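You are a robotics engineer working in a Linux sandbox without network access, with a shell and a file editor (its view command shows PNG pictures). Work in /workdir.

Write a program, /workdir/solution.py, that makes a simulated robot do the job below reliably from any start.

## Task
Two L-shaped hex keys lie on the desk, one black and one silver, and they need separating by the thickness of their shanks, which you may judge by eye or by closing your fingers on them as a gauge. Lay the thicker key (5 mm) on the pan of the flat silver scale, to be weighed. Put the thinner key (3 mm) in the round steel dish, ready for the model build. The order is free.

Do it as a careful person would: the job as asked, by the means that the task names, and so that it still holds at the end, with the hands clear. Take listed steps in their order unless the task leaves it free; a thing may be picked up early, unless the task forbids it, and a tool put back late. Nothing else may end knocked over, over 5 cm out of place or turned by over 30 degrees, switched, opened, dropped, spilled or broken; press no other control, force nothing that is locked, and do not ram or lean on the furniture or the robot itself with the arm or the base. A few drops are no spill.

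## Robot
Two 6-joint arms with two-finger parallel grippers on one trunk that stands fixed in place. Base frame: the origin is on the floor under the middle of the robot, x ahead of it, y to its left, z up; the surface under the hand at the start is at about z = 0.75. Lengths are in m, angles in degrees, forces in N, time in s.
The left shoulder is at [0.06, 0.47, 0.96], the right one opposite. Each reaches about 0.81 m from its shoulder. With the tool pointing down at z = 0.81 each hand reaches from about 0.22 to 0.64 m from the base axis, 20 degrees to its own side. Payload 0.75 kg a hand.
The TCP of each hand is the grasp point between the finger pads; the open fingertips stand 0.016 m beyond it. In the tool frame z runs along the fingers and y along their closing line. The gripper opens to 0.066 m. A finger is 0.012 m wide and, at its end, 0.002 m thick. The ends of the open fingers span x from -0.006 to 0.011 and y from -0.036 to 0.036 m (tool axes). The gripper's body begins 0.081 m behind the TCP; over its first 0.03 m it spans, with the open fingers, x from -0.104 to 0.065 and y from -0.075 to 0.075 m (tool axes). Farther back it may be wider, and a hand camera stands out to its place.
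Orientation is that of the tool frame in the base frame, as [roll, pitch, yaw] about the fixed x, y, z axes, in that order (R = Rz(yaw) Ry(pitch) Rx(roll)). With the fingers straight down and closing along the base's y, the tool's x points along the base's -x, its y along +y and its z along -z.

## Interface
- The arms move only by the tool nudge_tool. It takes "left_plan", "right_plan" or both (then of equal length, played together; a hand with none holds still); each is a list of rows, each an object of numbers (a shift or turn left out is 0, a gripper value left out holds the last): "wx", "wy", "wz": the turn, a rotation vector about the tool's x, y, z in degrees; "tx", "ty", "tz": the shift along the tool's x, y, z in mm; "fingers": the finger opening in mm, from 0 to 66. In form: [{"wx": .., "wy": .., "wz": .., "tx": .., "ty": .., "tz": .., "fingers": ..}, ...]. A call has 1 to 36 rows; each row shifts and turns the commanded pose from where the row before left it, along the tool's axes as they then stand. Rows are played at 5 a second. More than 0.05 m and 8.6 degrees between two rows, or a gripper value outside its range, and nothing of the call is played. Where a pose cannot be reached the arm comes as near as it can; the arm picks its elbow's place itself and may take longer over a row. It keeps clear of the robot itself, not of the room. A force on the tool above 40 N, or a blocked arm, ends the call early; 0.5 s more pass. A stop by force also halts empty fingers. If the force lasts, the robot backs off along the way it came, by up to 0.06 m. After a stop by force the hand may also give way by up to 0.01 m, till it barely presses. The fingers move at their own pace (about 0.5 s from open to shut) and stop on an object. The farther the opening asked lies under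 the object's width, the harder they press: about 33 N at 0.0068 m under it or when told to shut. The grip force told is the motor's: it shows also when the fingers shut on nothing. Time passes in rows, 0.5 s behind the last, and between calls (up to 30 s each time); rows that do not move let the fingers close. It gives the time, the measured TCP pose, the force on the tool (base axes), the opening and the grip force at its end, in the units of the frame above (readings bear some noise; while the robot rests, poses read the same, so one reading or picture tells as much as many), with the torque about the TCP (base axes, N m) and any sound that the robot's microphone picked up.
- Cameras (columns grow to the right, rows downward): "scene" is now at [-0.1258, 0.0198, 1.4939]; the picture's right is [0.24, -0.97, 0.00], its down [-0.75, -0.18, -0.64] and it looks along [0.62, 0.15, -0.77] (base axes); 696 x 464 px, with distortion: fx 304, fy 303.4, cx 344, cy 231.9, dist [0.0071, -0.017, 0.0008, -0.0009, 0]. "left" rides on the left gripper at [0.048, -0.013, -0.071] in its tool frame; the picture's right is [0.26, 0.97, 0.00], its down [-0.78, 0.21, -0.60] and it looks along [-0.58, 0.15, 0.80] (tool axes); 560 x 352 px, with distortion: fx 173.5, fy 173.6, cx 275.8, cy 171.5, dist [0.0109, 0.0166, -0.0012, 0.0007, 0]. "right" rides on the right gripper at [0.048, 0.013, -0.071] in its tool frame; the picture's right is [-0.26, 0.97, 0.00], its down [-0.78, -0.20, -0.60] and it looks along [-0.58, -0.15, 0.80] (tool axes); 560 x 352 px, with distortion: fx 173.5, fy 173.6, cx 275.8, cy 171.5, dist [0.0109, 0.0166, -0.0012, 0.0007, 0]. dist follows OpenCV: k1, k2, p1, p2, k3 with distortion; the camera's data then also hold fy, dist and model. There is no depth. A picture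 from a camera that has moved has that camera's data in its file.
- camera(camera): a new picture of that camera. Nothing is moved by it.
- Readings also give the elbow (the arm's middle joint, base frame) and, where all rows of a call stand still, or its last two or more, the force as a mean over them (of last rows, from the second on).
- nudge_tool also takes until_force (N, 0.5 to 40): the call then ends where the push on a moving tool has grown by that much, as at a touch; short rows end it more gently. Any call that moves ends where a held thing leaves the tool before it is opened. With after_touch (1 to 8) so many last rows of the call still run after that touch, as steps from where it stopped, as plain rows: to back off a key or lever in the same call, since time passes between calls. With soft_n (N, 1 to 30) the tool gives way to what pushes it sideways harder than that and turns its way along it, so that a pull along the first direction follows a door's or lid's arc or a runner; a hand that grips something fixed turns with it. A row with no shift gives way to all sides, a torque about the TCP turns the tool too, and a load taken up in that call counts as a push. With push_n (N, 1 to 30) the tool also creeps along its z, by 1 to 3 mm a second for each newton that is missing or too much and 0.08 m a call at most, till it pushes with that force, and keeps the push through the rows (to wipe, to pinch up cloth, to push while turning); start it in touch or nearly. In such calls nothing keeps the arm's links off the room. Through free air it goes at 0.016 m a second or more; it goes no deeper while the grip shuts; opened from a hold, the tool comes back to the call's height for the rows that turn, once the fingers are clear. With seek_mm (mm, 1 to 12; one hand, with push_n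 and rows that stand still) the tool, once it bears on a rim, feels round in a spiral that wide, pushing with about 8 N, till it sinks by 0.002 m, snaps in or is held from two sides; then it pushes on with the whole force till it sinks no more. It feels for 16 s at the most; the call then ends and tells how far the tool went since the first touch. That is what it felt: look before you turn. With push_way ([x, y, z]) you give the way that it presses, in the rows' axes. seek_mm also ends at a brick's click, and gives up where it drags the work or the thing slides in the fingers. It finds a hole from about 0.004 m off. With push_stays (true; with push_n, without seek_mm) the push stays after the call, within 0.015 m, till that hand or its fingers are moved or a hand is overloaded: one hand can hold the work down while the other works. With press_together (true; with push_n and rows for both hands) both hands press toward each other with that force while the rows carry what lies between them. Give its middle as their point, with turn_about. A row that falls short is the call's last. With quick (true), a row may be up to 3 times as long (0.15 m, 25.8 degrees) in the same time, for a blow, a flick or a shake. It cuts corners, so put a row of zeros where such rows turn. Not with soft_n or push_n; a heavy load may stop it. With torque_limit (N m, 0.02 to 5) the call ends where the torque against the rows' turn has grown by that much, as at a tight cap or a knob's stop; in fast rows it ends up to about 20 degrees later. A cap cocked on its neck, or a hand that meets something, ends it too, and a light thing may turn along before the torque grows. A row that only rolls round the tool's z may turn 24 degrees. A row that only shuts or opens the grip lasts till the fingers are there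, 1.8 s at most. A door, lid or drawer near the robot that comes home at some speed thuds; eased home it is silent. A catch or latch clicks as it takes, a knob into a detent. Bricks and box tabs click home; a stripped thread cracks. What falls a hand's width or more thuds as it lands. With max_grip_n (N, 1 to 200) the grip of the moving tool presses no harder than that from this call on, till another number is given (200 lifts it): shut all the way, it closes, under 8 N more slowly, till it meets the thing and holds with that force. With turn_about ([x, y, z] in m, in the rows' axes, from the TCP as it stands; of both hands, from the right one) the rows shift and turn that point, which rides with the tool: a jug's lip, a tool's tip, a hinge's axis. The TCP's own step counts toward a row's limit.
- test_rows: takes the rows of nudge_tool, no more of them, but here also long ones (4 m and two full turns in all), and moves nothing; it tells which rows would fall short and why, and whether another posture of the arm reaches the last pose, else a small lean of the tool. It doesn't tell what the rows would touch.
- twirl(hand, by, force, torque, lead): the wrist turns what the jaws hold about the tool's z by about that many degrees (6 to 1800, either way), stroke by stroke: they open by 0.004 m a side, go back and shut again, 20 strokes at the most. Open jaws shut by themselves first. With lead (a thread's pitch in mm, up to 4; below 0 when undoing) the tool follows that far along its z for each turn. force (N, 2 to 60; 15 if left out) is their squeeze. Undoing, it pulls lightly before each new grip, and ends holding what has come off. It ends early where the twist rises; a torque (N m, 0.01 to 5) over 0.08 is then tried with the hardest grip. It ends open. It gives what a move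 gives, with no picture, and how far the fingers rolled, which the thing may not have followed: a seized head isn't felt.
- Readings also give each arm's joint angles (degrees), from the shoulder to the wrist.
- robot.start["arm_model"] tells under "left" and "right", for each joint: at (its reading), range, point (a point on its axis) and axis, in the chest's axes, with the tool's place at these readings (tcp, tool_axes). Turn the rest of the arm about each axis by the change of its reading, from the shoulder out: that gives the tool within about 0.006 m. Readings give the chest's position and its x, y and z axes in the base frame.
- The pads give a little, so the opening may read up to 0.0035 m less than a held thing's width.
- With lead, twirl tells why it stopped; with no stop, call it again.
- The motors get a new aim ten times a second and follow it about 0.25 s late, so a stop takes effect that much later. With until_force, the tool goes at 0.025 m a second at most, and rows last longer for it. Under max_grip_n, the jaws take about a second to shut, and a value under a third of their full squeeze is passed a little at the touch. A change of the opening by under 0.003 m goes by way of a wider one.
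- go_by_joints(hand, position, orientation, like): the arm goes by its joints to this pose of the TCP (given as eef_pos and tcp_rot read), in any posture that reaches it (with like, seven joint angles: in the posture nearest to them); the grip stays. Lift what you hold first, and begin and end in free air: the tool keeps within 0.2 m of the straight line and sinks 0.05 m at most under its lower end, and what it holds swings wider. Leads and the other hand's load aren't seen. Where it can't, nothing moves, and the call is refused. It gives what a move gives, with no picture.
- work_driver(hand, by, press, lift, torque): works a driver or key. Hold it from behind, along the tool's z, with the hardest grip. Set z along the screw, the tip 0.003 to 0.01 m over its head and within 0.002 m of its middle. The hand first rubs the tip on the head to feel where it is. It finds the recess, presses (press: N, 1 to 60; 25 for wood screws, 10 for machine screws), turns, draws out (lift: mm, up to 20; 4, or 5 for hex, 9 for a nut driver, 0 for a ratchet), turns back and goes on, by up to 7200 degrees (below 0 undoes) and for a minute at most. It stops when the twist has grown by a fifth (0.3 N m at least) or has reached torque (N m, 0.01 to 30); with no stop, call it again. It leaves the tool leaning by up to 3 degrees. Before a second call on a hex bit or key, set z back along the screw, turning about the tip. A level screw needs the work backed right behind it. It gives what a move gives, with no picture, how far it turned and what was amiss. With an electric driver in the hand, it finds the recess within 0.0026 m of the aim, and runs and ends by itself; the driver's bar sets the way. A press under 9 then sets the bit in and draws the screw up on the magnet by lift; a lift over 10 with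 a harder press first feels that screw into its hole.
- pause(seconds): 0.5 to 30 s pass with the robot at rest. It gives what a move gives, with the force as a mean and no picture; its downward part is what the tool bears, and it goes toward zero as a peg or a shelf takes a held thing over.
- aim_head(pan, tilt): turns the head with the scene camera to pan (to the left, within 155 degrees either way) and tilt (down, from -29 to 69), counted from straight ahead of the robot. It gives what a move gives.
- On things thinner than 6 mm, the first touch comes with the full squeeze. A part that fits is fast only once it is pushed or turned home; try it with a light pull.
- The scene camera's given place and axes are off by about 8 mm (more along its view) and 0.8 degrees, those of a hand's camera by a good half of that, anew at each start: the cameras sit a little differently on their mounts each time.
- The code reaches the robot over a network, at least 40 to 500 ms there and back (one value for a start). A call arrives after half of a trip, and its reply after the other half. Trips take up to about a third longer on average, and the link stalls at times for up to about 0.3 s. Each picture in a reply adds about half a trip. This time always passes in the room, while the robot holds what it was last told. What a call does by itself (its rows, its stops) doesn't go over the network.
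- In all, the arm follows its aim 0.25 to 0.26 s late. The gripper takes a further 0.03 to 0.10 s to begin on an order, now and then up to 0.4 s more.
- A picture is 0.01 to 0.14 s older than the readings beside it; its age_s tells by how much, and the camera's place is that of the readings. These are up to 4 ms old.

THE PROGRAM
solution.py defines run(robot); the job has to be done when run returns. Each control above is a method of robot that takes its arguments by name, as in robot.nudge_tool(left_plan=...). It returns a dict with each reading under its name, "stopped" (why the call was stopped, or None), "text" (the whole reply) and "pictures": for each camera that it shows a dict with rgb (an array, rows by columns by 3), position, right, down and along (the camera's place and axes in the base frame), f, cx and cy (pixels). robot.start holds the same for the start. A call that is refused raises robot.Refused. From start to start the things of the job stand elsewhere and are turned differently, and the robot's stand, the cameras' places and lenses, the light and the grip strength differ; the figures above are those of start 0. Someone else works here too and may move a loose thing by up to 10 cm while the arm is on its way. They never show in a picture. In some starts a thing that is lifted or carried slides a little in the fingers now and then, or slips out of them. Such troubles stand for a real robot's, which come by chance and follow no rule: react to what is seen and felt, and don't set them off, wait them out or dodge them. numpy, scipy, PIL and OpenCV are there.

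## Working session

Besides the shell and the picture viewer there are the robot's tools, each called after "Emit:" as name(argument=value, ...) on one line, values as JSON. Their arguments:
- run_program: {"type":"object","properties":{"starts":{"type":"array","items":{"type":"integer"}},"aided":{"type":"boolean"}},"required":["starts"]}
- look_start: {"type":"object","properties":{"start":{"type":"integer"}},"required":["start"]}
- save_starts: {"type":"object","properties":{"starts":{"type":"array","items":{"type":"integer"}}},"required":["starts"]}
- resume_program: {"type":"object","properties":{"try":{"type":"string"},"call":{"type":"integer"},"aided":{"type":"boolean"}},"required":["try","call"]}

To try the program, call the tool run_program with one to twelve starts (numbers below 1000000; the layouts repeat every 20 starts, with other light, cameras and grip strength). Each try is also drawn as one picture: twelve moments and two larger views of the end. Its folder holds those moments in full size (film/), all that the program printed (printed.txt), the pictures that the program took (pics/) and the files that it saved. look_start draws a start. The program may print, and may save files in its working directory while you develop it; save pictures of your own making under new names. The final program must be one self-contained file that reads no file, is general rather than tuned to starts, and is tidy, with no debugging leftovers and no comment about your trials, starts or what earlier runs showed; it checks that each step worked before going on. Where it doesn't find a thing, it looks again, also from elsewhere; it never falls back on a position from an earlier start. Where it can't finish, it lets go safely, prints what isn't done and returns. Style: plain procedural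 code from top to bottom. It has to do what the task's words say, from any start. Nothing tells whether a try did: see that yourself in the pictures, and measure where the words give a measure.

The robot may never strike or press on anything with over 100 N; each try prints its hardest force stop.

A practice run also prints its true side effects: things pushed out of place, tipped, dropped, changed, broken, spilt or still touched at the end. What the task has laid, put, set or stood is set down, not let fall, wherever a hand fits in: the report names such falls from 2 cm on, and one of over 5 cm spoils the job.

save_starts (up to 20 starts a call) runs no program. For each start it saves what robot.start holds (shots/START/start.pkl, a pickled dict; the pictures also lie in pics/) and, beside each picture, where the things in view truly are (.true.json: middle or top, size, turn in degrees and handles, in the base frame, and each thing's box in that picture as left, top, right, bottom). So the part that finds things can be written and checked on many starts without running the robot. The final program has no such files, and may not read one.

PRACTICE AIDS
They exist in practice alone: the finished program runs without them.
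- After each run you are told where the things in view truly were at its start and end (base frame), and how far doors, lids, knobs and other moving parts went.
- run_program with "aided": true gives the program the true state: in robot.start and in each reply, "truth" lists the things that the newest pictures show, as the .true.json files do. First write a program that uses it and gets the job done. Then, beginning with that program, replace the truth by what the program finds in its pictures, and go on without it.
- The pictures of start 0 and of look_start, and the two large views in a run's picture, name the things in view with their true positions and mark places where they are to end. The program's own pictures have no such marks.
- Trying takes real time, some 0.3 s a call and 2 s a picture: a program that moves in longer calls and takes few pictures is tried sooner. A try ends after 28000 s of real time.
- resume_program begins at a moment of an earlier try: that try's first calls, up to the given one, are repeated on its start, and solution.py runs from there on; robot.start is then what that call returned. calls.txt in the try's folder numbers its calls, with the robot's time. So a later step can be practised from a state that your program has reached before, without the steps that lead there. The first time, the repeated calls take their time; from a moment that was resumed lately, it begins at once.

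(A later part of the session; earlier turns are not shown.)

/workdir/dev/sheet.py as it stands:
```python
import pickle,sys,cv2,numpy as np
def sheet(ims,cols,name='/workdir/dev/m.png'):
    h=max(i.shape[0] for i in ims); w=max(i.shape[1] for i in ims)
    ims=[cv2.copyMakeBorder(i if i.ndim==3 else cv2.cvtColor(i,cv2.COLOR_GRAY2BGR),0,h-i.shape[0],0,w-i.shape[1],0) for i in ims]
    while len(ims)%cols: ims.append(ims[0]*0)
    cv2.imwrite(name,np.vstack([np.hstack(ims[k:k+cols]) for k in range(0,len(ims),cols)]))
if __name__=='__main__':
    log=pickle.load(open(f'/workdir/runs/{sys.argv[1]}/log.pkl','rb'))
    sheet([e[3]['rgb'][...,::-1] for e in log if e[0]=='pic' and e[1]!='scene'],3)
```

```bash
cd /workdir/dev; cat part2.py
```

```text
def top_view(view, centre, half, step, height):
    """The picture as seen from above on a level plane: columns run along x, rows along y."""
    xs, ys = (np.arange(c - h, c + h, step) for c, h in zip(centre, half))
    x, y = np.meshgrid(xs, ys)
    pixels = project(view, np.stack([x, y, np.full_like(x, height)], -1))
    light = cv2.remap(brightness(view), pixels, None, cv2.INTER_CUBIC, borderMode=cv2.BORDER_REPLICATE)
    seen = cv2.remap(view["free"], pixels, None, cv2.INTER_NEAREST)
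    return light, cv2.erode(seen, np.ones((3, 3), np.uint8)).astype(np.float32), np.array([xs[0], ys[0]])


def slopes(light, spread):
    """Steepness at each pixel, and its direction as cosine and sine of twice the angle."""
    gx, gy = (cv2.Scharr(light, cv2.CV_32F, *d) / 32 for d in ((1, 0), (0, 1)))
    c, s, total = (cv2.GaussianBlur(a, (0, 0), spread) for a in (gx * gx - gy * gy, 2 * gx * gy, gx * gx + gy * gy))
    return np.hypot(gx, gy), c / (total + 1e-9), s / (total + 1e-9)


def line_field(light, seen, step):
    """Marks thin lines, darker or brighter than the ground on both sides."""
    light = cv2.GaussianBlur(light, (0, 0), 0.0008 / step)
    disc = cv2.getStructuringElement(cv2.MORPH_ELLIPSE, (int(0.006 / step) * 2 + 1,) * 2)
    ground = cv2.morphologyEx(light, cv2.MORPH_CLOSE, disc)
    seen = seen * (ground > np.percentile(light[seen > 0], 75) - 1.1)
    bright = light - cv2.medianBlur((light * 40).astype(np.uint8), int(0.008 / step) * 2 + 1) / np.float32(40)
    bright = np.minimum(bright, cv2.morphologyEx(light, cv2.MORPH_TOPHAT, disc))
    depth = np.maximum(np.maximum(ground - light, bright) - 0.015, 0)
    strength = depth / (0.05 + 0.3 * cv2.dilate(depth, disc) + 0.7 * depth) * seen
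    strength = cv2.GaussianBlur(strength, (0, 0), 0.0007 / step)
    _, c, s = slopes(light, 0.002 / step)
    return np.dstack([strength * c, strength * s, strength, seen])


def edge_field(light, seen, step):
    """Marks sharp edges."""
    steep, c, s = slopes(cv2.GaussianBlur(light, (0, 0), 0.6), 1.0)
    steep = steep * seen
    strength = steep / (6.0 * step + cv2.dilate(steep, np.ones((3, 3), np.uint8)))
    strength = cv2.GaussianBlur(strength * steep / (steep + 6.0 * step), (0, 0), 0.8)
    return np.dstack([strength * c, strength * s, strength, seen])


# A shape is a table of points: x, y, direction across its outline there, weight.
# Points of negative weight lie where the ground has to be plain.

def key_shape(kind, side):
    """From the middle of the shank: x toward the bend, the short leg toward y * side."""
    shank = [(x, 0, 90, 0.6 / 14) for x in np.linspace(-0.47, 0.41, 14)]
    leg = [(0.5, y, 0, 0.4 / 5) for y in np.linspace(0.11, LEG - 0.03, 5)]
    ends = [(x, y, 0, -0.07) for x, y in ((-0.59, 0), (-0.67, 0), (0.64, 0), (0.72, 0), (0.5, -0.14),
                                          (0.5, -0.22), (0.5, LEG + 0.09), (0.5, LEG + 0.17))]
    flanks = [(x, y, 0, -0.05) for x in (-0.4, -0.2, 0, 0.2) for y in (-0.16, 0.16)]
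    return np.array(shank + leg + ends + flanks) * [LENGTH[kind], LENGTH[kind] * side, 1, 1]


def dish_shape():
    rim = [(*DISH_RADIUS * unit(a), a, 1 / 40) for a in range(0, 360, 9)]
    around = [(*1.22 * DISH_RADIUS * unit(a), 0, -0.4 / 20) for a in range(0, 360, 18)]
    return np.array(rim + around)


def scale_shape():
    """From the middle of the scale: x away from its display."""
    a, b = SCALE_HALF
    ends = [(s * a, y, 0, 0.2 / 9) for s in (-1, 1) for y in np.linspace(0.015 - b, b - 0.015, 9)]
    sides = [(x, s * b, 90, 0.22 / 11) for s in (-1, 1) for x in np.linspace(0.015 - a, a - 0.015, 11)]
    corners = [(p * (a - 0.005), q * (b - 0.005), 45 * p * q, 0.02) for p in (-1, 1) for q in (-1, 1)]
    button = [(*(np.array([-0.086, -0.055]) + 0.009 * unit(t)), t, 0.01) for t in range(0, 360, 45)]
    pan = [(x, y, 0, -0.03) for x in (-0.04, 0, 0.04, 0.08) for y in (-0.055, 0, 0.055)]
    return np.array(ends + sides + corners + button + pan)


def rate(field, corner, step, shape, poses, least_seen):
    """How well the shape fits at each pose (x, y, yaw, size)."""
    x, y, across, weight = shape.T.astype(np.float32)
    px, py, yaw, size = poses.T.astype(np.float32)[:, :, None]
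    c, s = size * np.cos(np.radians(yaw)), size * np.sin(np.radians(yaw))
    found = sample(field, (np.stack([px + c * x - s * y, py + s * x + c * y], -1) - corner.astype(np.float32)) / step)
    on, twice = weight > 0, np.radians(2 * (yaw + across))
    fit = (found[..., 0] * np.cos(twice) + found[..., 1] * np.sin(twice))[:, on] @ weight[on]
    clutter = found[:, ~on, 2] @ weight[~on]
    seen = found[:, on, 3] @ weight[on]
    return (fit + clutter) / np.maximum(0.25 + 0.75 * seen, least_seen)


def match(field, corner, step, shape, anchors, least_seen, bias):
    """Best fits of a shape, as (score, pose): tried with an anchor point on each marked pixel, then refined."""
    def score(poses):
        return rate(field, corner, step, shape, poses, least_seen) + bias(poses)

    marked = np.hypot(field[..., 0], field[..., 1])
    rows, columns = np.nonzero((marked > 0.2) & (marked > 0.85 * cv2.dilate(marked, np.ones((3, 3), np.uint8))))
    if len(rows) == 0:
        return []
    stride = 1 + len(rows) // 6000
    rows, columns = rows[::stride], columns[::stride]
    smooth = cv2.GaussianBlur(field, (0, 0), 0.004 / step)[rows, columns]
    across = np.degrees(np.arctan2(smooth[:, 1], smooth[:, 0])) / 2
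    poses = []
    for (x, y, direction, _), turn in itertools.product(shape[anchors], (-3, 0, 3, 177, 180, 183)):
        yaw = across - direction + turn
        place = corner + step * np.c_[columns, rows] - x * unit(yaw).T - y * unit(yaw + 90).T
        poses.append(np.c_[place, yaw, np.ones(len(yaw))])
    poses = np.vstack(poses)
    scores = score(poses)
    moves = np.array(list(itertools.product((0, -1, 1), repeat=4))) * [step, step, 1.5, 0.025]
    fits = []
    for _ in range(8):
        pose = poses[np.argmax(scores)]
        scores[(np.hypot(*(poses[:, :2] - pose[:2]).T) < 0.008) & (abs(wrap(poses[:, 2] - pose[2])) < 20)] = -9
        for reach in (2, 1, 1, 1, 0.5, 0.5, 0.25, 0.25):
            tries = pose + reach * moves
            tries[:, 3] = np.clip(tries[:, 3], 0.88, 1.12)
            pose = tries[np.argmax(score(tries))]
        fits.append((float(score(pose[None])[0]), pose))
    return fits


def line_in_dish(view, dish):
    """Contrast of the clearest long straight line on the floor of the dish."""
    light = top_view(view, dish["at"], (0.05, 0.05), 0.001, DISH_FLOOR + 0.002)[0]
    detail = cv2.GaussianBlur(light, (0, 0), 0.7) - cv2.GaussianBlur(light, (0, 0), 2.0)
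    along, across = np.meshgrid(np.arange(-20, 21), np.arange(-24, 24.1, 0.5))
    best = 0
    for angle, shift in itertools.product(range(0, 180, 2), (-9, 0, 9)):
        lines = sample(detail, 50 + (along + shift)[..., None] * unit(angle) + across[..., None] * unit(angle + 90))
        low, high = np.percentile(lines, (30, 70), axis=1)
        best = max(best, low.max(), -high.min())
    return best


def find(view, kinds, centre, half, height, expected=None):
    """Things of these kinds on a level plane within `half` of `centre`, the surest first.

    With `expected`, a thing that is partly hidden will do, and one near that pose is preferred."""
    def bias(poses):
        cost = 5 * (poses[:, 3] - 1) ** 2
        if expected is not None:
            cost += 0.1 * np.tanh(np.hypot(*(poses[:, :2] - expected["at"]).T) / 0.04)
            if expected["kind"] != "dish":
                cost += 0.1 * np.tanh(abs(wrap(poses[:, 2] - expected["yaw"])) / 40)
        return 0.05 * (expected is not None) - cost

    keys = kinds[0] in THICKNESS
    step = (0.001 if keys else 0.0015) * (1.5 if view["far"] else 1)
    margin = 0.12 if kinds[0] == "scale" else 0.06
    light, seen, corner = top_view(view, centre, np.add(half, margin) * np.ones(2), step, height)
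    if seen.sum() < 500:
        return []
    field = (line_field if keys else edge_field)(light, seen, step)
    least_seen = 0.85 if expected is None else 0.6
    things = []
    for kind in kinds:
        if keys:
            shapes = [(key_shape(kind, side), side, [3, 10]) for side in (1, -1)]
        else:
            shapes = [(dish_shape(), 1, [0]) if kind == "dish" else (scale_shape(), 1, [4, 13, 22, 26, 33, 37])]
        for shape, side, anchors in shapes:
            for score, pose in match(field, corner, step, shape, anchors, least_seen, bias):
                if np.all(abs(pose[:2] - centre) < half):
                    things.append({"kind": kind, "score": score, "at": pose[:2], "yaw": wrap(pose[2]),
                                   "side": side, "height": height, "far": view["far"]})
    apart = []
    for thing in sorted(things, key=lambda t: -t["score"]):
        if all(distance(thing["at"], other["at"]) > 0.035 for other in apart):
            apart.append(thing)
    return apart
```

```bash
cd /workdir/dev; cat part3.py; cat debug.py; cat build.sh; cat show.py
```

```text
def head_picture(robot, state, pan, tilt):
    state["reading"] = robot.aim_head(pan=pan, tilt=tilt)
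    view = robot.camera(camera="scene")["pictures"]["scene"]
    return dict(view, far=True, free=np.ones(view["rgb"].shape[:2], np.uint8))


def hand_picture(robot, state, hand):
    """A picture whose camera place is set right against the hand's own fingers."""
    view = robot.camera(camera=hand)["pictures"][hand]
    tcp, axes = tool_pose(state["reading"], hand)
    width = opening(state, hand)
    if width > 0.05:
        state["mount"][hand] = max(state["mount"][hand], mount_error(view, tcp, axes, width), key=lambda m: m[1])
    view = dict(view, far=False, position=view["position"] + axes @ state["mount"][hand][0])
    return dict(view, free=past_fingers(view, tcp, axes, width))


def spot(view, thing, half=0.14):
    """The thing as this picture shows it, at or near where it was, or None."""
    kinds = tuple(THICKNESS) if thing["kind"] in THICKNESS else (thing["kind"],)
    for found in find(view, kinds, thing["at"], half, thing["height"], thing):
        if found["kind"] == thing["kind"] and found["score"] > SURE[thing["kind"]]:
            return found
    return None


# ---------------------------------------------------------------- moving

def rows_to(start, goal, step):
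    change = goal - start
    angle = abs(change[3]) + np.hypot(*change[4:])
    count = int(max(np.linalg.norm(change[:3]) / step, angle / 7.5)) + 1
    frames = [(p[:3] - pose_axes(p) @ PINCH, pose_axes(p)) for p in np.linspace(start, goal, count + 1)]
    rows = []
    for (tcp, axes), (next_tcp, next_axes) in zip(frames, frames[1:]):
        shift = axes.T @ (next_tcp - tcp) * 1000
        twist = Rotation.from_matrix(axes.T @ next_axes).as_rotvec(degrees=True)
        rows.append(dict(zip(("tx", "ty", "tz", "wx", "wy", "wz"), map(float, (*shift, *twist)))))
    return rows


# The soft joints trail their command. The shoulder does so by degrees, and differently up and down:
# these two lags are measured as the arm moves, and the command leads by them.

def shoulder_lag(state, hand):
    return joint_angles(hand, state["aim"][hand])[1] - joint_angles(hand, measured(state, hand))[1]


def with_lag(state, hand, lag):
    """The present command, changed at the shoulder alone so that it leads by this much."""
    angles = joint_angles(hand, state["aim"][hand])
    angles[1] += lag - shoulder_lag(state, hand)
    return joint_pose(hand, angles)


def command(robot, state, hand, stations, fingers=None, step=0.03, rest=1):
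    """Moves the commanded pose through the stations. False if the move was cut short."""
    path = [state["aim"][hand], *stations]
    rows = [row for start, goal in zip(path, stations) for row in rows_to(start, goal, step)]
    rows += [{} for _ in range(rest)]
    if fingers is not None:
        rows[0]["fingers"] = fingers
    for first in range(0, len(rows), 36):
        reading = state["reading"] = robot.nudge_tool(**{hand + "_plan": rows[first:first + 36]})
        if reading["stopped"] or "out of reach" in reading["text"]:
            state["aim"][hand] = measured(state, hand)
            if not reading["stopped"]:
                way = "up" if joint_angles(hand, path[-1])[1] > joint_angles(hand, path[0])[1] else "down"
                state["aim"][hand] = with_lag(state, hand, state["lags"][hand][way])
            return False
    state["aim"][hand] = path[-1]
    return True


def go(robot, state, hand, pose, fingers=None, within=0.012, step=0.03):
    """Brings the fingertips to a pose; gives up when stopped for the second time."""
    wanted, lead, lags = joint_angles(hand, pose), np.zeros(6), state["lags"][hand]
    stops = 0
    for _ in range(5):
        travel = (wanted - joint_angles(hand, measured(state, hand)))[1]
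        way = "up" if travel > 0 else "down"
        lead[1] = lags[way] if abs(travel) > 0.3 else shoulder_lag(state, hand) + travel
        stations = [with_lag(state, hand, lead[1]), joint_pose(hand, wanted + lead)]
        if command(robot, state, hand, stations, fingers, step):
            lead += wanted - joint_angles(hand, measured(state, hand))
            if 0.3 < abs(travel) < 15:
                lags[way] = np.clip(lead[1], *((0, 4) if way == "up" else (-2.5, 1.5)))
        else:
            stops += 1
        if stops > 1 or np.linalg.norm((measured(state, hand) - pose)[:3]) < within:
            break


def touch_down(robot, state, hand, surface):
    """Sinks in small steps till the hand stops following. Gives how far over the surface that was."""
    lag = state["lags"][hand]["down"]
    heights = [measured(state, hand)[2]]
    aim = with_lag(state, hand, min(lag, shoulder_lag(state, hand)))
    while heights[-1] > surface - 0.025 and len(heights) < 25:
        aim = raised(aim, -0.003)
        if not command(robot, state, hand, [aim], rest=0):
            break
        heights.append(measured(state, hand)[2])
        under_way = heights[0] - heights[-1] > 0.004 or shoulder_lag(state, hand) < lag - 1.2
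        if under_way and len(heights) > 2 and heights[-3] - heights[-1] < 0.0015:
            break
    return heights[-1] - surface


def ease_off(robot, state, hand):
    """Takes the weight off the fingertips without lifting them."""
    lags = state["lags"][hand]
    command(robot, state, hand, [with_lag(state, hand, 0.6 * lags["down"] + 0.4 * lags["up"])], rest=0)


def rise(robot, state, hand, height):
    pose = measured(state, hand)
    if pose[2] < height - 0.015:
        inward = -0.15 * (height - pose[2]) * unit(bearing(hand, pose))
        go(robot, state, hand, pose + [*inward, height - pose[2], 0, 0, 0], within=0.02)


def park(robot, state, hand):
    """Takes the empty hand up and aside, out of the head camera's view of the work."""
    pose = np.array([0.3, 0.9 * SHOULDER[hand][1], 0.98, 0, 0, 0])
    if np.linalg.norm(measured(state, hand)[:3] - pose[:3]) > 0.04:
        rise(robot, state, hand, DESK + 0.13)
        go(robot, state, hand, pose, WIDE, within=0.03, step=0.04)


# ---------------------------------------------------------------- choosing poses

def platform_gap(poses):
    """How much nearer to the robot's platform the hand could come."""
    x, _, z, heading, lean_x, _ = poses.T
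    return x - 0.1 * np.radians(lean_x) - 0.022 * abs(unit(heading)[1]) + 0.4 * (z - DESK) - PLATFORM


def strain(hand, poses):
    """Grows as the arm stretches out, winds up its wrist or nears the platform; over 20 a pose is of no use."""
    span = np.linalg.norm(wrist_place(hand, poses), axis=1)
    winding = abs(poses[:, 3] - bearing(hand, poses.T))
    gap = platform_gap(poses)
    effort = (np.maximum(span - 0.56, 0) / 0.018) ** 2 + (winding / 200) ** 2 + (np.minimum(gap - 0.01, 0) / 0.007) ** 2
    return effort + 30 * ((span > 0.592) | (winding > 150) | (gap < 0))


def easiest(hand, poses, costs):
    """The best of these poses and its cost, or no pose if the arm cannot work in any."""
    costs = costs + np.maximum(strain(hand, poses), strain(hand, raised(poses, 0.03)))
    best = np.argmin(costs)
    return (poses[best] if costs[best] < 20 else None), costs[best]


def grip_point(key):
    """On the shank, level with the key's centre of mass."""
    return key["at"] + 0.08 * LENGTH[key["kind"]] * unit(key["yaw"])


def grip_pose(hand, key, present=None):
    """Fingers across the shank, as upright as the reach allows and not far from the present heading."""
    flip, pitch, roll = np.array(list(itertools.product((0, 180), range(-24, 25, 3), range(-14, 15, 2)))).T
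    at = grip_point(key)
    heading = bearing(hand, at) + wrap(key["yaw"] + flip - bearing(hand, at))
    poses = np.c_[np.tile([*at, key["height"] - 0.002], (len(flip), 1)), heading, leaning(heading, pitch, roll)]
    turning = 0 if present is None else ((heading - present) / 400) ** 2
    return easiest(hand, poses, (pitch / 12) ** 2 + (roll / 5) ** 2 + turning)


def target(place):
    """Where on a place the middle of the key belongs, and how far toward the arm it may lie instead."""
    if place["kind"] == "scale":
        return np.array([*(place["at"] + PAN_OFFSET * unit(place["yaw"])), SCALE_TOP]), 0.016
    return np.array([*place["at"], DISH_FLOOR if place["kind"] == "dish" else DESK]), 0.0


def lay_pose(hand, key, grip, place, offset):
    """Lays the shank level on the place; for reach, the hand may roll about it with the short leg up."""
    middle, slack = target(place)
    middle[:2] += offset
    outward = bearing(hand, middle)
    forward = np.sign(unit(grip[3]) @ unit(key["yaw"]))
    leg_side = forward * key["side"]
    options = itertools.product(range(-150, 151, 10), (-4, 0, 4), range(0, 37, 2), (0, 0.5 * slack, slack))
    turn, pitch, roll, nearer = np.array(list(options)).T
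    heading = outward + turn
    along, across = 0.08 * LENGTH[key["kind"]] * forward, -0.4 * LEG * LENGTH[key["kind"]] * leg_side
    at = middle[:2] - np.outer(nearer, unit(outward)) + (along * unit(heading) + across * unit(heading + 90)).T
    held_pitch, held_roll = pitch_and_roll(grip, grip[3])
    full_roll = held_roll + leg_side * roll
    poses = np.c_[at, np.full(len(turn), middle[2]), heading, leaning(heading, held_pitch + pitch, full_roll)]
    costs = (pitch / 4) ** 2 + (roll / 16) ** 2 + (nearer / 0.012) ** 2 + ((heading - grip[3]) / 150) ** 2
    return easiest(hand, poses, costs + 30 * (abs(full_roll) > 30))


def look_pose(hand, thing, away):
    """The hand points just short of the thing from this far away, which keeps the fingers from hiding it."""
    outward = bearing(hand, thing["at"])
    lean = np.arange(0, 41, 2.0)
    back = np.outer(away * (np.sin(np.radians(lean)) + 0.1), unit(outward))
    poses = np.c_[thing["at"] - back, thing["height"] + away * np.cos(np.radians(lean)),
                  np.full(len(lean), outward), np.outer(lean, unit(outward))]
    return poses[np.argmin(strain(hand, poses) + (lean / 20) ** 2)]


def other(hand):
    return "left" if hand == "right" else "right"


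def nearest_hand(thing):
    return min(SHOULDER, key=lambda hand: distance(SHOULDER[hand], thing["at"]))


def picking_hand(key, layer):
    """The hand that is to lay the key, unless the key lies too far from it."""
    return layer if grip_pose(layer, key)[1] < max(EASY, grip_pose(other(layer), key)[1]) else other(layer)


# ---------------------------------------------------------------- looking

def look_over(robot, state, pan, tilt):
    for hand in SHOULDER:
        park(robot, state, hand)
    return head_picture(robot, state, pan, tilt)


def look_from(robot, state, hand, thing, away):
    park(robot, state, other(hand))
    rise(robot, state, hand, DESK + 0.09)
    go(robot, state, hand, look_pose(hand, thing, away), WIDE, within=0.03, step=0.04)
    return hand_picture(robot, state, hand)


def candidates(state, view, kind, centre, half):
    """What may be the thing in this picture; a key on the scale is measured at that height."""
    things = find(view, tuple(THICKNESS) if kind in THICKNESS else (kind,), centre, half, SEEN_AT[kind])
    for thing in things:
        if thing["kind"] == kind and thing["score"] > 0.7 * SURE[kind]:
            if kind in THICKNESS and "scale" in state and on_scale(state["scale"], grip_point(thing)):
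                thing["height"] = SCALE_TOP + 0.002
                thing = spot(view, thing, 0.03) or thing
            yield thing, view


def sightings(robot, state, kind, overview):
    """Yields what may be the thing, with its picture: from the head in several directions, then from the hands."""
    doubtful = []
    for direction in HEAD_VIEWS:
        view = overview if direction == HEAD_VIEWS[0] else look_over(robot, state, *direction)
        seen = list(candidates(state, view, kind, *WORK_AREA))
        yield from (pair for pair in seen[:2] if pair[0]["score"] > 1.1 * SURE[kind])
        doubtful += seen
    yield from sorted(doubtful, key=lambda pair: -pair[0]["score"])[:5]
    for hand, (x, y) in itertools.product(SHOULDER, SEARCH_SPOTS):
        area = {"at": np.array([x, y * np.sign(SHOULDER[hand][1])]), "height": DESK}
        view = look_from(robot, state, hand, area, 0.22)
        yield from itertools.islice(candidates(state, view, kind, area["at"], 0.2), 1)


def locate(robot, state, kind, overview, hand_for):
    """Finds a thing and confirms it from close by. Gives it, its picture, the hand, and the first sighting."""
    checked = []
    for guess, view in sightings(robot, state, kind, overview):
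        if kind == "scale" and guess["score"] > SURE[kind]:
            return guess, view, hand_for(guess), guess
        if all(distance(guess["at"], earlier["at"]) > 0.03 for earlier in checked):
            checked.append(guess)
            hand = hand_for(guess)
            for away in (0.12, 0.22):
                view = look_from(robot, state, hand, guess, away)
                thing = spot(view, guess)
                if thing:
                    return thing, view, hand, guess
    print(f"The {NAME[kind]} is not to be seen.")
    return None, None, None, None


def free_spot(overview, giver):
    """A bare patch of the desk where one hand can leave a key for the other, or None."""
    step = 0.003
    light, seen, corner = top_view(overview, *WORK_AREA, step, DESK)
    steep = slopes(cv2.GaussianBlur(light, (0, 0), 1.0), 1.0)[0]
    bare = (steep < 0.025) & (light > np.percentile(light, 75) - 0.45) & (seen > 0)
    room = cv2.distanceTransform(np.pad(bare.astype(np.uint8), 1), cv2.DIST_L2, 5)[1:-1, 1:-1] * step
    rows, columns = np.nonzero(room > 0.045)
    if len(rows) == 0:
        return None
    spots = corner + step * np.c_[columns, rows]
    giving, taking = (np.hypot(*(spots - SHOULDER[hand][:2]).T) for hand in (giver, other(giver)))
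    cost = np.maximum(np.maximum(giving - 0.04, taking), 0.54) - 2 * np.minimum(room[rows, columns], 0.075)
    return {"kind": "desk", "at": spots[np.argmin(cost + np.maximum(PLATFORM + 0.08 - spots[:, 0], 0))], "far": True}


def on_scale(scale, points, pan=False):
    """Whether these points all lie over the scale, or over its pan."""
    middle, half = (target(scale)[0][:2], PAN_HALF) if pan else (scale["at"], SCALE_HALF)
    local = (np.atleast_2d(points) - middle) @ np.c_[unit(scale["yaw"]), unit(scale["yaw"] + 90)]
    return bool(np.all(abs(local) < half))


def key_points(key):
    """The free end, the bend and the end of the short leg."""
    axes = np.array([unit(key["yaw"]), key["side"] * unit(key["yaw"] + 90)])
    return key["at"] + LENGTH[key["kind"]] * np.array([[-0.5, 0], [0.5, 0], [0.5, LEG]]) @ axes


def lies_on(view, kind, place):
    """Whether the picture shows the key lying where it belongs."""
    if place["kind"] == "dish":
        return line_in_dish(view, place) > LINE
    keys = find(view, (kind,), target(place)[0][:2], 0.07, SCALE_TOP + 0.002)
    return bool(keys) and keys[0]["score"] > 0.8 * SURE[kind] and on_scale(place, key_points(keys[0]), pan=True)


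# ---------------------------------------------------------------- handling

def holds(state, hand):
    return EMPTY < opening(state, hand) < 0.008


def line_up(robot, state, hand, key):
    """Brings the open fingers just over the shank, by eye. Gives the key and the grip pose, or None, None."""
    height = 0.05
    for _ in range(7):
        grip = grip_pose(hand, key, measured(state, hand)[3])[0]
        if grip is None:
            break
        low = height < 0.03
        go(robot, state, hand, raised(grip, height), NARROW if low else WIDE, within=0.003 if low else 0.008)
        found = spot(hand_picture(robot, state, hand), key)
        if found is None or distance(found["at"], key["at"]) > 0.025:
            break
        key, here = found, measured(state, hand)
        miss = grip_point(key) - here[:2]
        askew = abs(wrap(2 * (key["yaw"] - here[3]))) / 2
        if low and abs(miss @ unit(here[3] + 90)) < 0.004 and abs(miss @ unit(here[3])) < 0.007 and askew < 6:
            return key, np.r_[here[:2], grip[2], here[3:]]
        height = 0.05 if np.hypot(*miss) > 0.02 or askew > 20 else 0.018
    print(f"The fingers could not be lined up with the {NAME[key['kind']]}; looking again.")
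    return None, None


def let_go(robot, state, hand):
    """Opens the resting fingers a little and backs away along them."""
    ease_off(robot, state, hand)
    command(robot, state, hand, [], 13, rest=4)
    pose = measured(state, hand)
    go(robot, state, hand, np.r_[pose[:3] - 0.04 * pose_axes(pose)[:, 2], pose[3:]], within=0.015, step=0.012)


def pick_up(robot, state, hand, key, grip):
    """Shuts the fingers on the shank and gauges it. Gives the height to carry it at, or None."""
    gap = touch_down(robot, state, hand, grip[2])
    if gap < 0.016:
        resting = raised(state["aim"][hand], 0.002)
        ease_off(robot, state, hand)
        command(robot, state, hand, [], 9, rest=3)
        command(robot, state, hand, [resting])
        if not command(robot, state, hand, [], SHUT, rest=5):
            command(robot, state, hand, [], SHUT, rest=5)
        if holds(state, hand) and (opening(state, hand) > GAUGE) == (key["kind"] == "thick"):
            print(f"The fingers gauge {1000 * opening(state, hand):.1f} mm: this is the {NAME[key['kind']]}.")
            return CARRY + np.clip(gap, -0.008, 0.008)
    print(f"No good grip on the {NAME[key['kind']]}.")
    let_go(robot, state, hand)
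    return None


def carry(robot, state, hand, pose, height):
    """Lifts the key and takes it low over the desk to above a pose, its shank level. False if it is lost."""
    start, goal = (np.r_[p[:2], height, p[3], pitch_and_roll(p, p[3])] for p in (measured(state, hand), pose))
    count = int(max(distance(start, goal) / 0.06, abs(goal[3] - start[3]) / 35)) + 1
    for station in np.linspace(start, goal, count + 1):
        station[4:] = leaning(*station[3:])
        wrist = wrist_place(hand, station)
        station[:3] -= wrist * max(1 - 0.592 / np.linalg.norm(wrist), 0)
        station[0] -= min(platform_gap(station), 0)
        go(robot, state, hand, station, within=0.008, step=0.015)
        if not holds(state, hand):
            print("The key slipped from the fingers.")
            return False
    return True


def set_down(robot, state, hand, pose):
    """Lowers the key till it rests and lets go. False if it meets something at the wrong height."""
    go(robot, state, hand, raised(pose, 0.018), within=0.004)
    if holds(state, hand) and abs(touch_down(robot, state, hand, pose[2])) > 0.014 and holds(state, hand):
        return False
    let_go(robot, state, hand)
    return True


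def lay(robot, state, hand, key, grip, height, place, offset):
    """Carries the key over the place, looks whether that has moved, and sets it down. False if it did not."""
    for _ in range(3):
        pose = lay_pose(hand, key, grip, place, offset)[0]
        if pose is None or not carry(robot, state, hand, pose, height):
            return False
        found = None
        if place["kind"] != "desk":
            view = head_picture(robot, state, *HEAD_VIEWS[0]) if place["far"] else hand_picture(robot, state, hand)
            found = spot(view, place)
        shift, place = (found or place)["at"] - place["at"], found or place
        if np.hypot(*shift) < 0.015:
            return set_down(robot, state, hand, pose + [*shift, 0, 0, 0, 0])
    return False


def deliver(robot, state, kind):
    """True if the key lies on its place. If not, one go at taking it there, or to the arm that can."""
    overview = look_over(robot, state, *HEAD_VIEWS[0])
    place, view, layer, _ = locate(robot, state, PLACE[kind], overview, nearest_hand)
    if place is None:
        return False
    state[place["kind"]] = place
    if kind in state["handled"] and lies_on(view, kind, place):
        return True

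    key, _, hand, first_seen = locate(robot, state, kind, overview, lambda seen: picking_hand(seen, layer))
    if key is None:
        return False
    if hand == layer and picking_hand(key, layer) != layer:
        hand = other(layer)
        key = spot(look_from(robot, state, hand, key, 0.12), key) or key
    goal = place if hand == layer else free_spot(overview, hand)
    key, grip = line_up(robot, state, hand, key)
    if goal is None or key is None:
        return False

    # Head and hand place the key a little differently; the same then holds for a goal that the head saw.
    offset = (key["at"] - first_seen["at"]) * (goal["far"] and first_seen["far"])
    if np.hypot(*offset) > 0.05 or lay_pose(hand, key, grip, goal, offset)[0] is None:
        return False
    height = pick_up(robot, state, hand, key, grip)
    if height is not None:
        state["handled"].add(kind)
        laid = lay(robot, state, hand, key, grip, height, goal, offset)
        if not laid and holds(state, hand) and carry(robot, state, hand, grip, height):
            put_away(robot, state, hand)
    return False


def put_away(robot, state, hand):
    """Sets a held key down where the hand is."""
    if holds(state, hand):
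        touch_down(robot, state, hand, DESK)
        let_go(robot, state, hand)


def run(robot):
    state = {"reading": robot.start, "handled": set()}
    state["aim"] = {hand: measured(state, hand) for hand in SHOULDER}
    state["lags"] = {hand: {"up": 1.6, "down": -0.4} for hand in SHOULDER}
    state["mount"] = {hand: (np.zeros(3), 0.3) for hand in SHOULDER}
    waiting = list(THICKNESS)
    try:
        for _ in range(ROUNDS):
            waiting = [kind for kind in waiting if not deliver(robot, state, kind)]
    except robot.Refused as refusal:
        print(f"The robot refused a call: {refusal}")
    for hand in SHOULDER:
        put_away(robot, state, hand)
        park(robot, state, hand)
    for kind in THICKNESS:
        print(f"{'Not done' if kind in waiting else 'Done'}: the {NAME[kind]} to the {NAME[PLACE[kind]]}.")


# ---- development wrapper
import pickle as _pk, copy as _cp
_LOG = []
def _wrap(name):
    f = globals()[name]
    def g(*a, **k):
        st = next((x for x in a if isinstance(x, dict) and "aim" in x), None)
        args = [_cp.deepcopy(x) for x in a if x is not st and isinstance(x, (str, int, float, tuple, list, np.ndarray, dict, type(None))) and not (isinstance(x, dict) and "rgb" in x)]
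        _LOG.append(("in", name, args))
        out = f(*a, **k)
        snap = None
        if st:
            r = st["reading"]
            snap = dict(t=r["time_s"], stopped=r["stopped"], truth=r.get("truth"), aim=_cp.deepcopy(st["aim"]), mount=_cp.deepcopy(st["mount"]), lags=_cp.deepcopy(st["lags"]), meas={h: measured(st, h) for h in SHOULDER},
                        reading={k2: v for k2, v in r.items() if k2 not in ("pictures", "truth")})
        _LOG.append(("out", name, args, _cp.deepcopy(out), snap))
        return out
    globals()[name] = g
for _n in "command go touch_down head_picture hand_picture find line_up pick_up carry set_down let_go lay lies_on deliver look_from park free_spot line_in_dish".split():
    if _n in globals(): _wrap(_n)
_run = run
def run(robot):
    try:
        _run(robot)
    finally:
        _pk.dump(_LOG, open("log.pkl", "wb"))
#!/bin/bash
cd /workdir/dev; cat part1.py part2.py part3.py > sol.py
if [ "$1" = final ]; then cp sol.py ../solution.py; else cat sol.py debug.py $1 > ../solution.py; fi
python3 -m py_compile ../solution.py && rm -rf ../__pycache__
import pickle,sys,glob,numpy as np,cv2
from sheet import sheet
np.set_printoptions(precision=1,suppress=True,linewidth=200)
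def th(t): return f"{t['kind']} {t['score']:.2f} ({t['at'][0]*1000:.0f},{t['at'][1]*1000:.0f}) {t['yaw']:.0f}"
def show(run,verbose,t0=0,t1=1e9):
    log=pickle.load(open(f'/workdir/runs/{run}/log.pkl','rb')); ims=[]; stack=[]; zs=[]; cz=[]; goal=None; t=0
    K=np.array([1000,1000,1000,1,1,1])
    def P(*a):
        if t0<=t<=t1: print(*a)
    for e in log:
        if e[0]=='in':
            stack.append(e[1])
            if e[1]=='touch_down': zs=[]
            if e[1]=='carry': cz=[]
            if e[1]=='go': goal=e[2][1]
            continue
        stack.pop(); _,name,args,out,s=e
        if s: t=s['t']
        ctx=[x for x in stack if x!='go'][-1] if [x for x in stack if x!='go'] else ''
        if name=='command':
            h=args[0]; F=s['reading'][h+'_wrist_force']; m=s['meas'][h]
            if 'touch_down' in stack: zs.append(f"{m[2]*1000:.1f}/{(m[2]-s['aim'][h][2])*1000:.0f}")
            if 'carry' in stack: cz.append(f"{m[2]*1000-750:.0f}")
            if (verbose>1 and 'touch_down' not in stack) or s['stopped'] or not out: P(f"   {ctx} {s['t']} {h} {m*K} miss {(m-goal)[:3]*1000 if 'go' in stack else ''} w {s['reading'][h+'_gripper_width']*1000:.1f} F{np.linalg.norm(F):.0f} lags {np.array(list(s['lags'][h].values()))} {(s['stopped'] or '')[:70]}")
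        elif name=='touch_down': P(f'  touch {out*1000:.1f}:',' '.join(zs[-4:] if verbose<2 else zs),'F',s['reading'][args[0]+'_wrist_force'],'pose',s['meas'][args[0]]*K)
        elif name=='carry': P('  carry z',' '.join(cz),out,f"w={s['reading'][args[0]+'_gripper_width']*1000:.1f}")
        elif name in('head_picture','hand_picture'): ims.append(out['rgb'][...,::-1]); last=s; who=args[0] if name=='hand_picture' else None
        elif name=='find':
            if verbose: P(f"  pic{len(ims)-1} {ctx}",'head' if not who else f"{who} {last['meas'][who][:4]*K[:4]}",'|',' ; '.join(th(t) for t in out[:2]))
        elif name=='free_spot': P('free spot',out and out['at']*1000)
        elif name=='line_in_dish': P(f'  line {out:.4f}')
        elif name=='deliver': P('deliver',args[0],bool(out),f"t={s['t']}")
        elif name=='pick_up': P(' pick_up',args[0],out is not None,f"t={s['t']} w={s['reading'][args[0]+'_gripper_width']*1000:.1f}")
    return ims
if __name__=='__main__':
    ims=show(sys.argv[1],int(sys.argv[2]) if len(sys.argv)>2 else 1,*map(float,sys.argv[4:6]))
    if len(sys.argv)>3 and sys.argv[3]!='-': sheet([ims[int(i)] for i in sys.argv[3].split(',')],3)
    else: sheet([cv2.resize(i,(420,264),interpolation=cv2.INTER_AREA) for i in ims],4)
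```

```bash
cd /workdir/dev; ./build.sh; ls ../runs
```

```text
002_start0
003_start0
003_start1
003_start10
003_start5
004_start13
004_start16
004_start18
004_start2
004_start3
004_start4
004_start6
004_start7
004_start8
004_start9
005_start5
006_start2
006_start5
006_start7
007_start21
007_start24
007_start30
007_start33
007_start36
007_start38
008_start1
```

Emit:
run_program(starts=[30,24,21,25], aided=true)

```text
start 30: the program ran to its end; ended at 157 s after 102 calls; force stops 1, the hardest at 47 N; side effects: none; picture: runs/009_start30/film.png
truly, at the start (base frame, m): 5 mm black hex key middle [0.326, -0.023, 0.752], turned -90.0 degrees; parts scale pan top [0.479, -0.239, 0.768], turned -135.0 degrees; 3 mm silver hex key middle [0.257, -0.279, 0.751], turned -51.0 degrees; steel parts dish middle [0.262, -0.432, 0.76], turned -179.0 degrees; steel washer middle [0.284, -0.45, 0.755], turned -180.0 degrees; steel washer middle [0.288, -0.429, 0.755], turned -139.0 degrees; parts scale tare button middle [0.367, -0.204, 0.769], slid to -0.0 (shut 0.0, open 0.002); gearbox cover middle [0.429, -0.544, 0.761], turned 131.0 degrees; parts scale middle [0.467, -0.226, 0.759], turned -135.0 degrees; drive shaft middle [0.204, -0.614, 0.753], turned -139.0 degrees; drive shaft middle [0.219, -0.629, 0.753], turned -129.0 degrees; model rear wing middle [0.276, -0.7, 0.781], turned -51.0 degrees; black screw middle [0.553, -0.436, 0.752], turned 131.0 degrees; small screwdriver middle [0.707, -0.121, 0.758], turned -38.0 degrees; model car chassis middle [0.546, -0.646, 0.766], turned 136.0 degrees; right suspension arm middle [0.644, -0.476, 0.779], turned to -0.0 degrees (shut 0.0, open 22.0)
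truly, at the end (base frame, m): 5 mm black hex key middle [0.483, -0.243, 0.77], turned -103.0 degrees; parts scale pan top [0.479, -0.239, 0.768], turned -135.0 degrees; 3 mm silver hex key middle [0.272, -0.432, 0.755], turned -56.0 degrees; steel parts dish middle [0.268, -0.429, 0.76], turned -180.0 degrees; steel washer middle [0.291, -0.428, 0.755], turned -140.0 degrees; steel washer middle [0.287, -0.449, 0.755], turned -180.0 degrees; gearbox cover middle [0.429, -0.544, 0.761], turned 131.0 degrees; drive shaft middle [0.204, -0.614, 0.753], turned -139.0 degrees; parts scale tare button middle [0.367, -0.204, 0.769], slid to -0.0 (shut 0.0, open 0.002); drive shaft middle [0.219, -0.629, 0.753], turned -129.0 degrees; model rear wing middle [0.276, -0.7, 0.781], turned -51.0 degrees; black screw middle [0.553, -0.436, 0.752], turned 131.0 degrees; parts scale middle [0.467, -0.226, 0.759], turned -135.0 degrees; right suspension arm middle [0.644, -0.476, 0.779], turned to -0.0 degrees (shut 0.0, open 22.0); model car chassis middle [0.546, -0.646, 0.766], turned 136.0 degrees; nine volt battery middle [0.17, -0.776, 0.778], turned -135.0 degrees
truly, parts that move: parts scale tare button slides from 0 (shut) to 2 (open) mm: -0 at the start, -0 to -0 on the way, -0 at the end; right suspension arm turns from 0 (shut) to 22 (open) degrees: -0 at the start, -0 to -0 on the way, -0 at the end; crown gear turns from 0 (shut) to 360 (open) degrees: -0 at the start, -0 to -0 on the way, -0 at the end; shock absorber rod slides from 0 (shut) to 11 (open) mm: -0 at the start, -0 to -0 on the way, -0 at the end; left suspension arm turns from 0 (shut) to 22 (open) degrees: -0 at the start, -0 to -0 on the way, -0 at the end; tester switch slides from 0 (shut) to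 10 (open) mm: 0 at the start, 0 to 0 on the way, 0 at the end; tester knob turns from 0 (shut) to 135 (open) degrees: 45 at the start, 45 to 45 on the way, 45 at the end
The fingers could not be lined up with the thick key; looking again.
The fingers gauge 1.8 mm: this is the thin key.
The fingers gauge 4.6 mm: this is the thick key.
Done: the thick key to the scale.
Done: the thin key to the dish.

start 24: the program ran to its end; ended at 199 s after 141 calls; force stops 0; side effects: none; picture: runs/009_start24/film.png
truly, at the start (base frame, m): 5 mm black hex key middle [0.302, 0.241, 0.752], turned -178.0 degrees; parts scale pan top [0.508, 0.17, 0.768], turned -90.0 degrees; 3 mm silver hex key middle [0.315, 0.003, 0.751], turned -129.0 degrees; steel parts dish middle [0.463, 0.006, 0.76], turned 170.0 degrees; parts scale tare button middle [0.404, 0.115, 0.769], slid to -0.0 (shut 0.0, open 0.002); parts scale middle [0.49, 0.17, 0.759], turned -90.0 degrees; steel washer middle [0.482, -0.016, 0.755], turned 170.0 degrees; steel washer middle [0.489, 0.005, 0.755], turned -150.0 degrees; small screwdriver middle [0.586, 0.414, 0.758], turned 7.0 degrees
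truly, at the end (base frame, m): 5 mm black hex key middle [0.509, 0.166, 0.77], turned 161.0 degrees; parts scale pan top [0.508, 0.17, 0.768], turned -90.0 degrees; 3 mm silver hex key middle [0.464, -0.001, 0.755], turned -125.0 degrees; steel parts dish middle [0.463, 0.005, 0.76], turned 170.0 degrees; hub carrier middle [0.517, -0.412, 0.766], turned -120.0 degrees; model shock absorber middle [0.517, -0.465, 0.757], turned -90.0 degrees; hub carrier middle [0.518, -0.364, 0.766], turned -70.0 degrees; model shock absorber middle [0.517, -0.5, 0.757], turned -90.0 degrees; small screwdriver middle [0.586, 0.414, 0.758], turned 7.0 degrees; tester knob middle [0.62, -0.445, 0.782], turned to 45.0 degrees (shut 0.0, open 135.0); parts scale middle [0.49, 0.17, 0.759], turned -90.0 degrees; drive shaft middle [0.578, -0.29, 0.753], turned -94.0 degrees; parts scale tare button middle [0.404, 0.115, 0.769], slid to -0.0 (shut 0.0, open 0.002); servo tester middle [0.631, -0.445, 0.763], turned -90.0 degrees; drive shaft middle [0.6, -0.29, 0.753], turned -84.0 degrees; narrow model wheel middle [0.525, -0.685, 0.771], turned -40.0 degrees
truly, parts that move: parts scale tare button slides from 0 (shut) to 2 (open) mm: -0 at the start, -0 to -0 on the way, -0 at the end; shock absorber rod slides from 0 (shut) to 11 (open) mm: -0 at the start, -0 to -0 on the way, -0 at the end; tester knob turns from 0 (shut) to 135 (open) degrees: 45 at the start, 45 to 45 on the way, 45 at the end; right suspension arm turns from 0 (shut) to 22 (open) degrees: -0 at the start, -0 to -0 on the way, -0 at the end; tester switch slides from 0 (shut) to 10 (open) mm: 0 at the start, 0 to 0 on the way, 0 at the end
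The fingers gauge 4.6 mm: this is the thick key.
The key slipped from the fingers.
The fingers gauge 2.0 mm: this is the thin key.
The fingers gauge 4.6 mm: this is the thick key.
The key slipped from the fingers.
The fingers gauge 4.6 mm: this is the thick key.
Done: the thick key to the scale.
Done: the thin key to the dish.

start 21: the program ran to its end; ended at 130 s after 103 calls; force stops 0; side effects: none; picture: runs/009_start21/film.png
truly, at the start (base frame, m): 5 mm black hex key middle [0.246, 0.159, 0.752], turned -133.0 degrees; parts scale pan top [0.508, 0.17, 0.768], turned -90.0 degrees; 3 mm silver hex key middle [0.392, -0.078, 0.751], turned 28.0 degrees; steel parts dish middle [0.494, -0.142, 0.76], turned -75.0 degrees; parts scale tare button middle [0.404, 0.115, 0.769], slid to -0.0 (shut 0.0, open 0.002); parts scale middle [0.49, 0.17, 0.759], turned -90.0 degrees; steel washer middle [0.484, -0.118, 0.755], turned -35.0 degrees; small screwdriver middle [0.586, 0.414, 0.758], turned 7.0 degrees; steel washer middle [0.505, -0.116, 0.755], turned -75.0 degrees; thread lock tube middle [0.679, 0.338, 0.756], turned 39.0 degrees
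truly, at the end (base frame, m): 5 mm black hex key middle [0.52, 0.168, 0.77], turned -97.0 degrees; parts scale pan top [0.508, 0.17, 0.768], turned -90.0 degrees; 3 mm silver hex key middle [0.495, -0.144, 0.755], turned 29.0 degrees; steel parts dish middle [0.497, -0.145, 0.76], turned -74.0 degrees; wheel nut middle [0.515, -0.365, 0.78], turned -70.0 degrees; hub carrier middle [0.517, -0.412, 0.766], turned -120.0 degrees; hub carrier middle [0.518, -0.364, 0.766], turned -70.0 degrees; model shock absorber middle [0.517, -0.465, 0.757], turned -90.0 degrees; model shock absorber middle [0.517, -0.5, 0.757], turned -90.0 degrees; shock absorber rod middle [0.542, -0.465, 0.757], slid to -0.0 (shut 0.0, open 0.011); small screwdriver middle [0.586, 0.414, 0.758], turned 7.0 degrees; tester switch middle [0.59, -0.44, 0.78], slid to 0.0 (shut 0.0, open 0.01); tester knob middle [0.62, -0.445, 0.782], turned to 45.0 degrees (shut 0.0, open 135.0); drive shaft middle [0.578, -0.29, 0.753], turned -94.0 degrees; parts scale middle [0.49, 0.17, 0.759], turned -90.0 degrees; parts scale tare button middle [0.404, 0.115, 0.769], slid to -0.0 (shut 0.0, open 0.002)
truly, parts that move: parts scale tare button slides from 0 (shut) to 2 (open) mm: -0 at the start, -0 to -0 on the way, -0 at the end; tester knob turns from 0 (shut) to 135 (open) degrees: 45 at the start, 45 to 45 on the way, 45 at the end; tester switch slides from 0 (shut) to 10 (open) mm: 0 at the start, 0 to 0 on the way, 0 at the end; shock absorber rod slides from 0 (shut) to 11 (open) mm: -0 at the start, -0 to -0 on the way, -0 at the end; right suspension arm turns from 0 (shut) to 22 (open) degrees: -0 at the start, -0 to -0 on the way, -0 at the end
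The fingers could not be lined up with the thick key; looking again.
The fingers gauge 2.1 mm: this is the thin key.
The fingers gauge 4.8 mm: this is the thick key.
Done: the thick key to the scale.
Done: the thin key to the dish.

start 25: the program ran to its end; ended at 166 s after 105 calls; force stops 0; side effects: none; picture: runs/009_start25/film.png
truly, at the start (base frame, m): 5 mm black hex key middle [0.411, 0.042, 0.752], turned 50.0 degrees; parts scale pan top [0.608, 0.07, 0.768], turned -90.0 degrees; 3 mm silver hex key middle [0.462, -0.268, 0.751], turned 165.0 degrees; steel parts dish middle [0.475, -0.126, 0.76], turned -140.0 degrees; parts scale tare button middle [0.504, 0.015, 0.769], slid to -0.0 (shut 0.0, open 0.002); parts scale middle [0.59, 0.07, 0.759], turned -90.0 degrees; small screwdriver middle [0.685, 0.314, 0.758], turned 7.0 degrees
truly, at the end (base frame, m): 5 mm black hex key middle [0.601, 0.066, 0.77], turned -136.0 degrees; parts scale pan top [0.608, 0.07, 0.768], turned -90.0 degrees; 3 mm silver hex key middle [0.477, -0.128, 0.757], turned -171.0 degrees; steel parts dish middle [0.476, -0.128, 0.76], turned -140.0 degrees; instruction sheet middle [0.435, 0.7, 0.75], its own corners [[0.323, 0.763, 0.75], [0.338, 0.615, 0.75], [0.547, 0.637, 0.75], [0.532, 0.784, 0.75]], 100% lying open; hub carrier middle [0.618, -0.464, 0.766], turned -70.0 degrees; hub carrier middle [0.617, -0.512, 0.766], turned -120.0 degrees; model shock absorber middle [0.616, -0.565, 0.757], turned -90.0 degrees; model shock absorber middle [0.616, -0.6, 0.757], turned -90.0 degrees; small screwdriver middle [0.685, 0.314, 0.758], turned 7.0 degrees
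truly, parts that move: parts scale tare button slides from 0 (shut) to 2 (open) mm: -0 at the start, -0 to -0 on the way, -0 at the end; shock absorber rod slides from 0 (shut) to 11 (open) mm: -0 at the start, -0 to -0 on the way, -0 at the end; tester switch slides from 0 (shut) to 10 (open) mm: 0 at the start, 0 to 0 on the way, 0 at the end; tester knob turns from 0 (shut) to 135 (open) degrees: 45 at the start, 45 to 45 on the way, 45 at the end; right suspension arm turns from 0 (shut) to 22 (open) degrees: -0 at the start, -0 to -0 on the way, -0 at the end; crown gear turns from 0 (shut) to 360 (open) degrees: -0 at the start, -0 to -0 on the way, -0 at the end
The fingers could not be lined up with the thick key; looking again.
The fingers gauge 2.2 mm: this is the thin key.
The fingers gauge 4.8 mm: this is the thick key.
Done: the thick key to the scale.
Done: the thin key to the dish.
```

```bash
cd /workdir/dev; python3 show.py 009_start24 1; cat ../runs/009_start24/printed.txt
```

```text
  pic0 deliver head | scale 0.45 (484,176) -0 ; scale 0.27 (290,143) -90
  pic0 deliver head | thick 0.88 (299,264) -179 ; thin 0.71 (303,17) 52
  pic1 deliver left [288.7 274.  872.8 -40.3] | thick 0.89 (305,247) 174 ; thin 0.35 (256,223) 74
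  pic2 line_up left [297.1 250.7 802.3  -5.7] | thick 0.94 (303,247) 174 ; thin 0.36 (254,223) 76
  pic3 line_up left [295.1 249.3 765.8  -5.7] | thick 0.91 (302,247) 174 ; thin 0.40 (252,223) 74
  touch 0.0: 753.9/5 750.3/5 750.2/8 750.0/10 F [-5.2, 4.3, 25.3] pose [292.9 248.8 750.   -5.7  -0.2   0.2]
 pick_up left True t=30.1 w=4.6
  carry z 39 37 36 36 False w=0.0
deliver thick False t=38.0
   park 39.0 left [448.4 192.1 786.5 -12.4  -0.3   0.3] miss [ 11.9  -8.2 -93.5] w 0.0 F6 lags [ 1.3 -0.4] stopped in row 1 (left hand): the held thing left the tool; the comman
  pic4 deliver head | dish 0.32 (457,13) -33
  pic5 deliver left [438.4  38.8 889.1 -48.6] | dish 0.42 (464,-7) -2
  pic5 deliver left [438.4  38.8 889.1 -48.6] | thin 0.71 (303,18) 52 ; thick 0.70 (439,222) 171
  pic6 deliver left [298.9  29.6 873.6 -61.7] | thin 0.75 (307,-5) 46 ; thin 0.40 (443,57) -6
  pic7 line_up left [ 311.5    2.6  800.6 -134. ] | thin 0.61 (303,-6) 46 ; thick 0.30 (191,109) -105
  pic8 line_up left [ 309.1   -1.8  766.6 -134.1] | thin 0.60 (302,-5) 46 ; thin 0.27 (415,-17) 86
  touch 2.9: 755.6/8 753.0/8 753.0/11 752.9/14 F [-4.2, 6.8, 14.6] pose [ 308.3   -1.4  752.9 -134.1    0.6    0.2]
 pick_up left True t=71.3 w=2.0
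  carry z 35 37 37 36 True w=1.7
  pic9 lay left [ 456.4    5.6  785.8 -129.8] | dish 0.35 (457,-9) -25
  touch 4.6: 761.9/6 760.0/7 759.6/10 758.6/12 F [-9.3, 11.7, 9.2] pose [ 453.4   -3.2  758.6 -129.9   11.6   -9.2]
deliver thin False t=94.8
  pic10 deliver head | scale 0.46 (484,177) -1
  pic10 lies_on head | thick 0.49 (432,216) -9
  pic10 deliver head | thick 0.69 (439,223) 170 ; thick 0.54 (389,183) 88
  pic10 deliver head | thick 0.70 (426,217) 169
  pic10 deliver head | thick 0.54 (377,179) 88
  pic11 deliver left [413.8 227.  885.8 -34.2] | thick 0.74 (434,204) 164 ; thick 0.39 (381,168) 82
  pic12 line_up left [423.5 207.4 815.3 -15.9] | thick 0.67 (432,204) 162 ; thick 0.25 (471,191) 165
  pic13 line_up left [425.6 206.1 786.4 -17.3] | thick 0.60 (433,204) 161 ; thin 0.33 (470,190) 164
  touch -0.3: 771.3/8 768.1/8 767.7/11 767.7/14 F [-0.9, 0.6, 15.5] pose [425.3 205.6 767.7 -17.4   0.4  -0.2]
 pick_up left True t=126.4 w=4.6
  carry z 39 False w=0.0
deliver thick False t=128.1
   park 129.2 left [427.3 204.3 792.8 -17.4   1.1  -1. ] miss [ 11.5  -9.  -87.2] w 0.0 F3 lags [ 1.3 -1.3] stopped in row 2 (left hand): the held thing left the tool; the comman
  pic14 deliver head | dish 0.36 (456,12) -89
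  pic15 deliver left [436.3  36.7 876.2 -48.8] | dish 0.41 (462,-8) 99
  line 0.0204
deliver thin True t=139.1
  pic16 deliver head | scale 0.45 (485,176) -0
  pic16 lies_on head | thick 0.50 (433,213) -14
  pic16 deliver head | thick 0.73 (441,219) 166 ; thick 0.49 (389,184) 88
  pic16 deliver head | thick 0.73 (427,214) 166
  pic16 deliver head | thick 0.52 (377,176) 88
  pic17 deliver left [412.2 226.2 882.5 -34.5] | thick 0.74 (434,200) 158 ; thick 0.40 (380,168) 79
  pic18 line_up left [429.  200.6 817.2 -21.4] | thick 0.69 (433,200) 159
  pic19 line_up left [426.4 202.  784.8 -21.4] | thick 0.61 (432,199) 158 ; thick 0.31 (476,182) 159
  touch -0.5: 771.7/4 768.5/4 767.6/6 767.5/9 F [-2.4, 0.1, 15.1] pose [426.9 202.  767.5 -21.4  -0.2   0.1]
 pick_up left True t=167.5 w=4.6
  carry z 33 34 33 True w=4.6
  pic20 lay head | scale 0.37 (485,176) -0
  touch -0.3: 772.7/3 769.0/2 767.7/4 767.7/7 F [-6.9, 4.9, 8.6] pose [509.7 173.5 767.7 -24.6   0.3  -0.3]
deliver thick False t=192.0
  pic21 deliver head | scale 0.42 (485,176) -0
  pic21 lies_on head | thick 0.79 (509,187) 161 ; thick 0.40 (450,163) 62
deliver thick True t=198.4
The fingers gauge 4.6 mm: this is the thick key.
The key slipped from the fingers.
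The fingers gauge 2.0 mm: this is the thin key.
The fingers gauge 4.6 mm: this is the thick key.
The key slipped from the fingers.
The fingers gauge 4.6 mm: this is the thick key.
Done: the thick key to the scale.
Done: the thin key to the dish.
```

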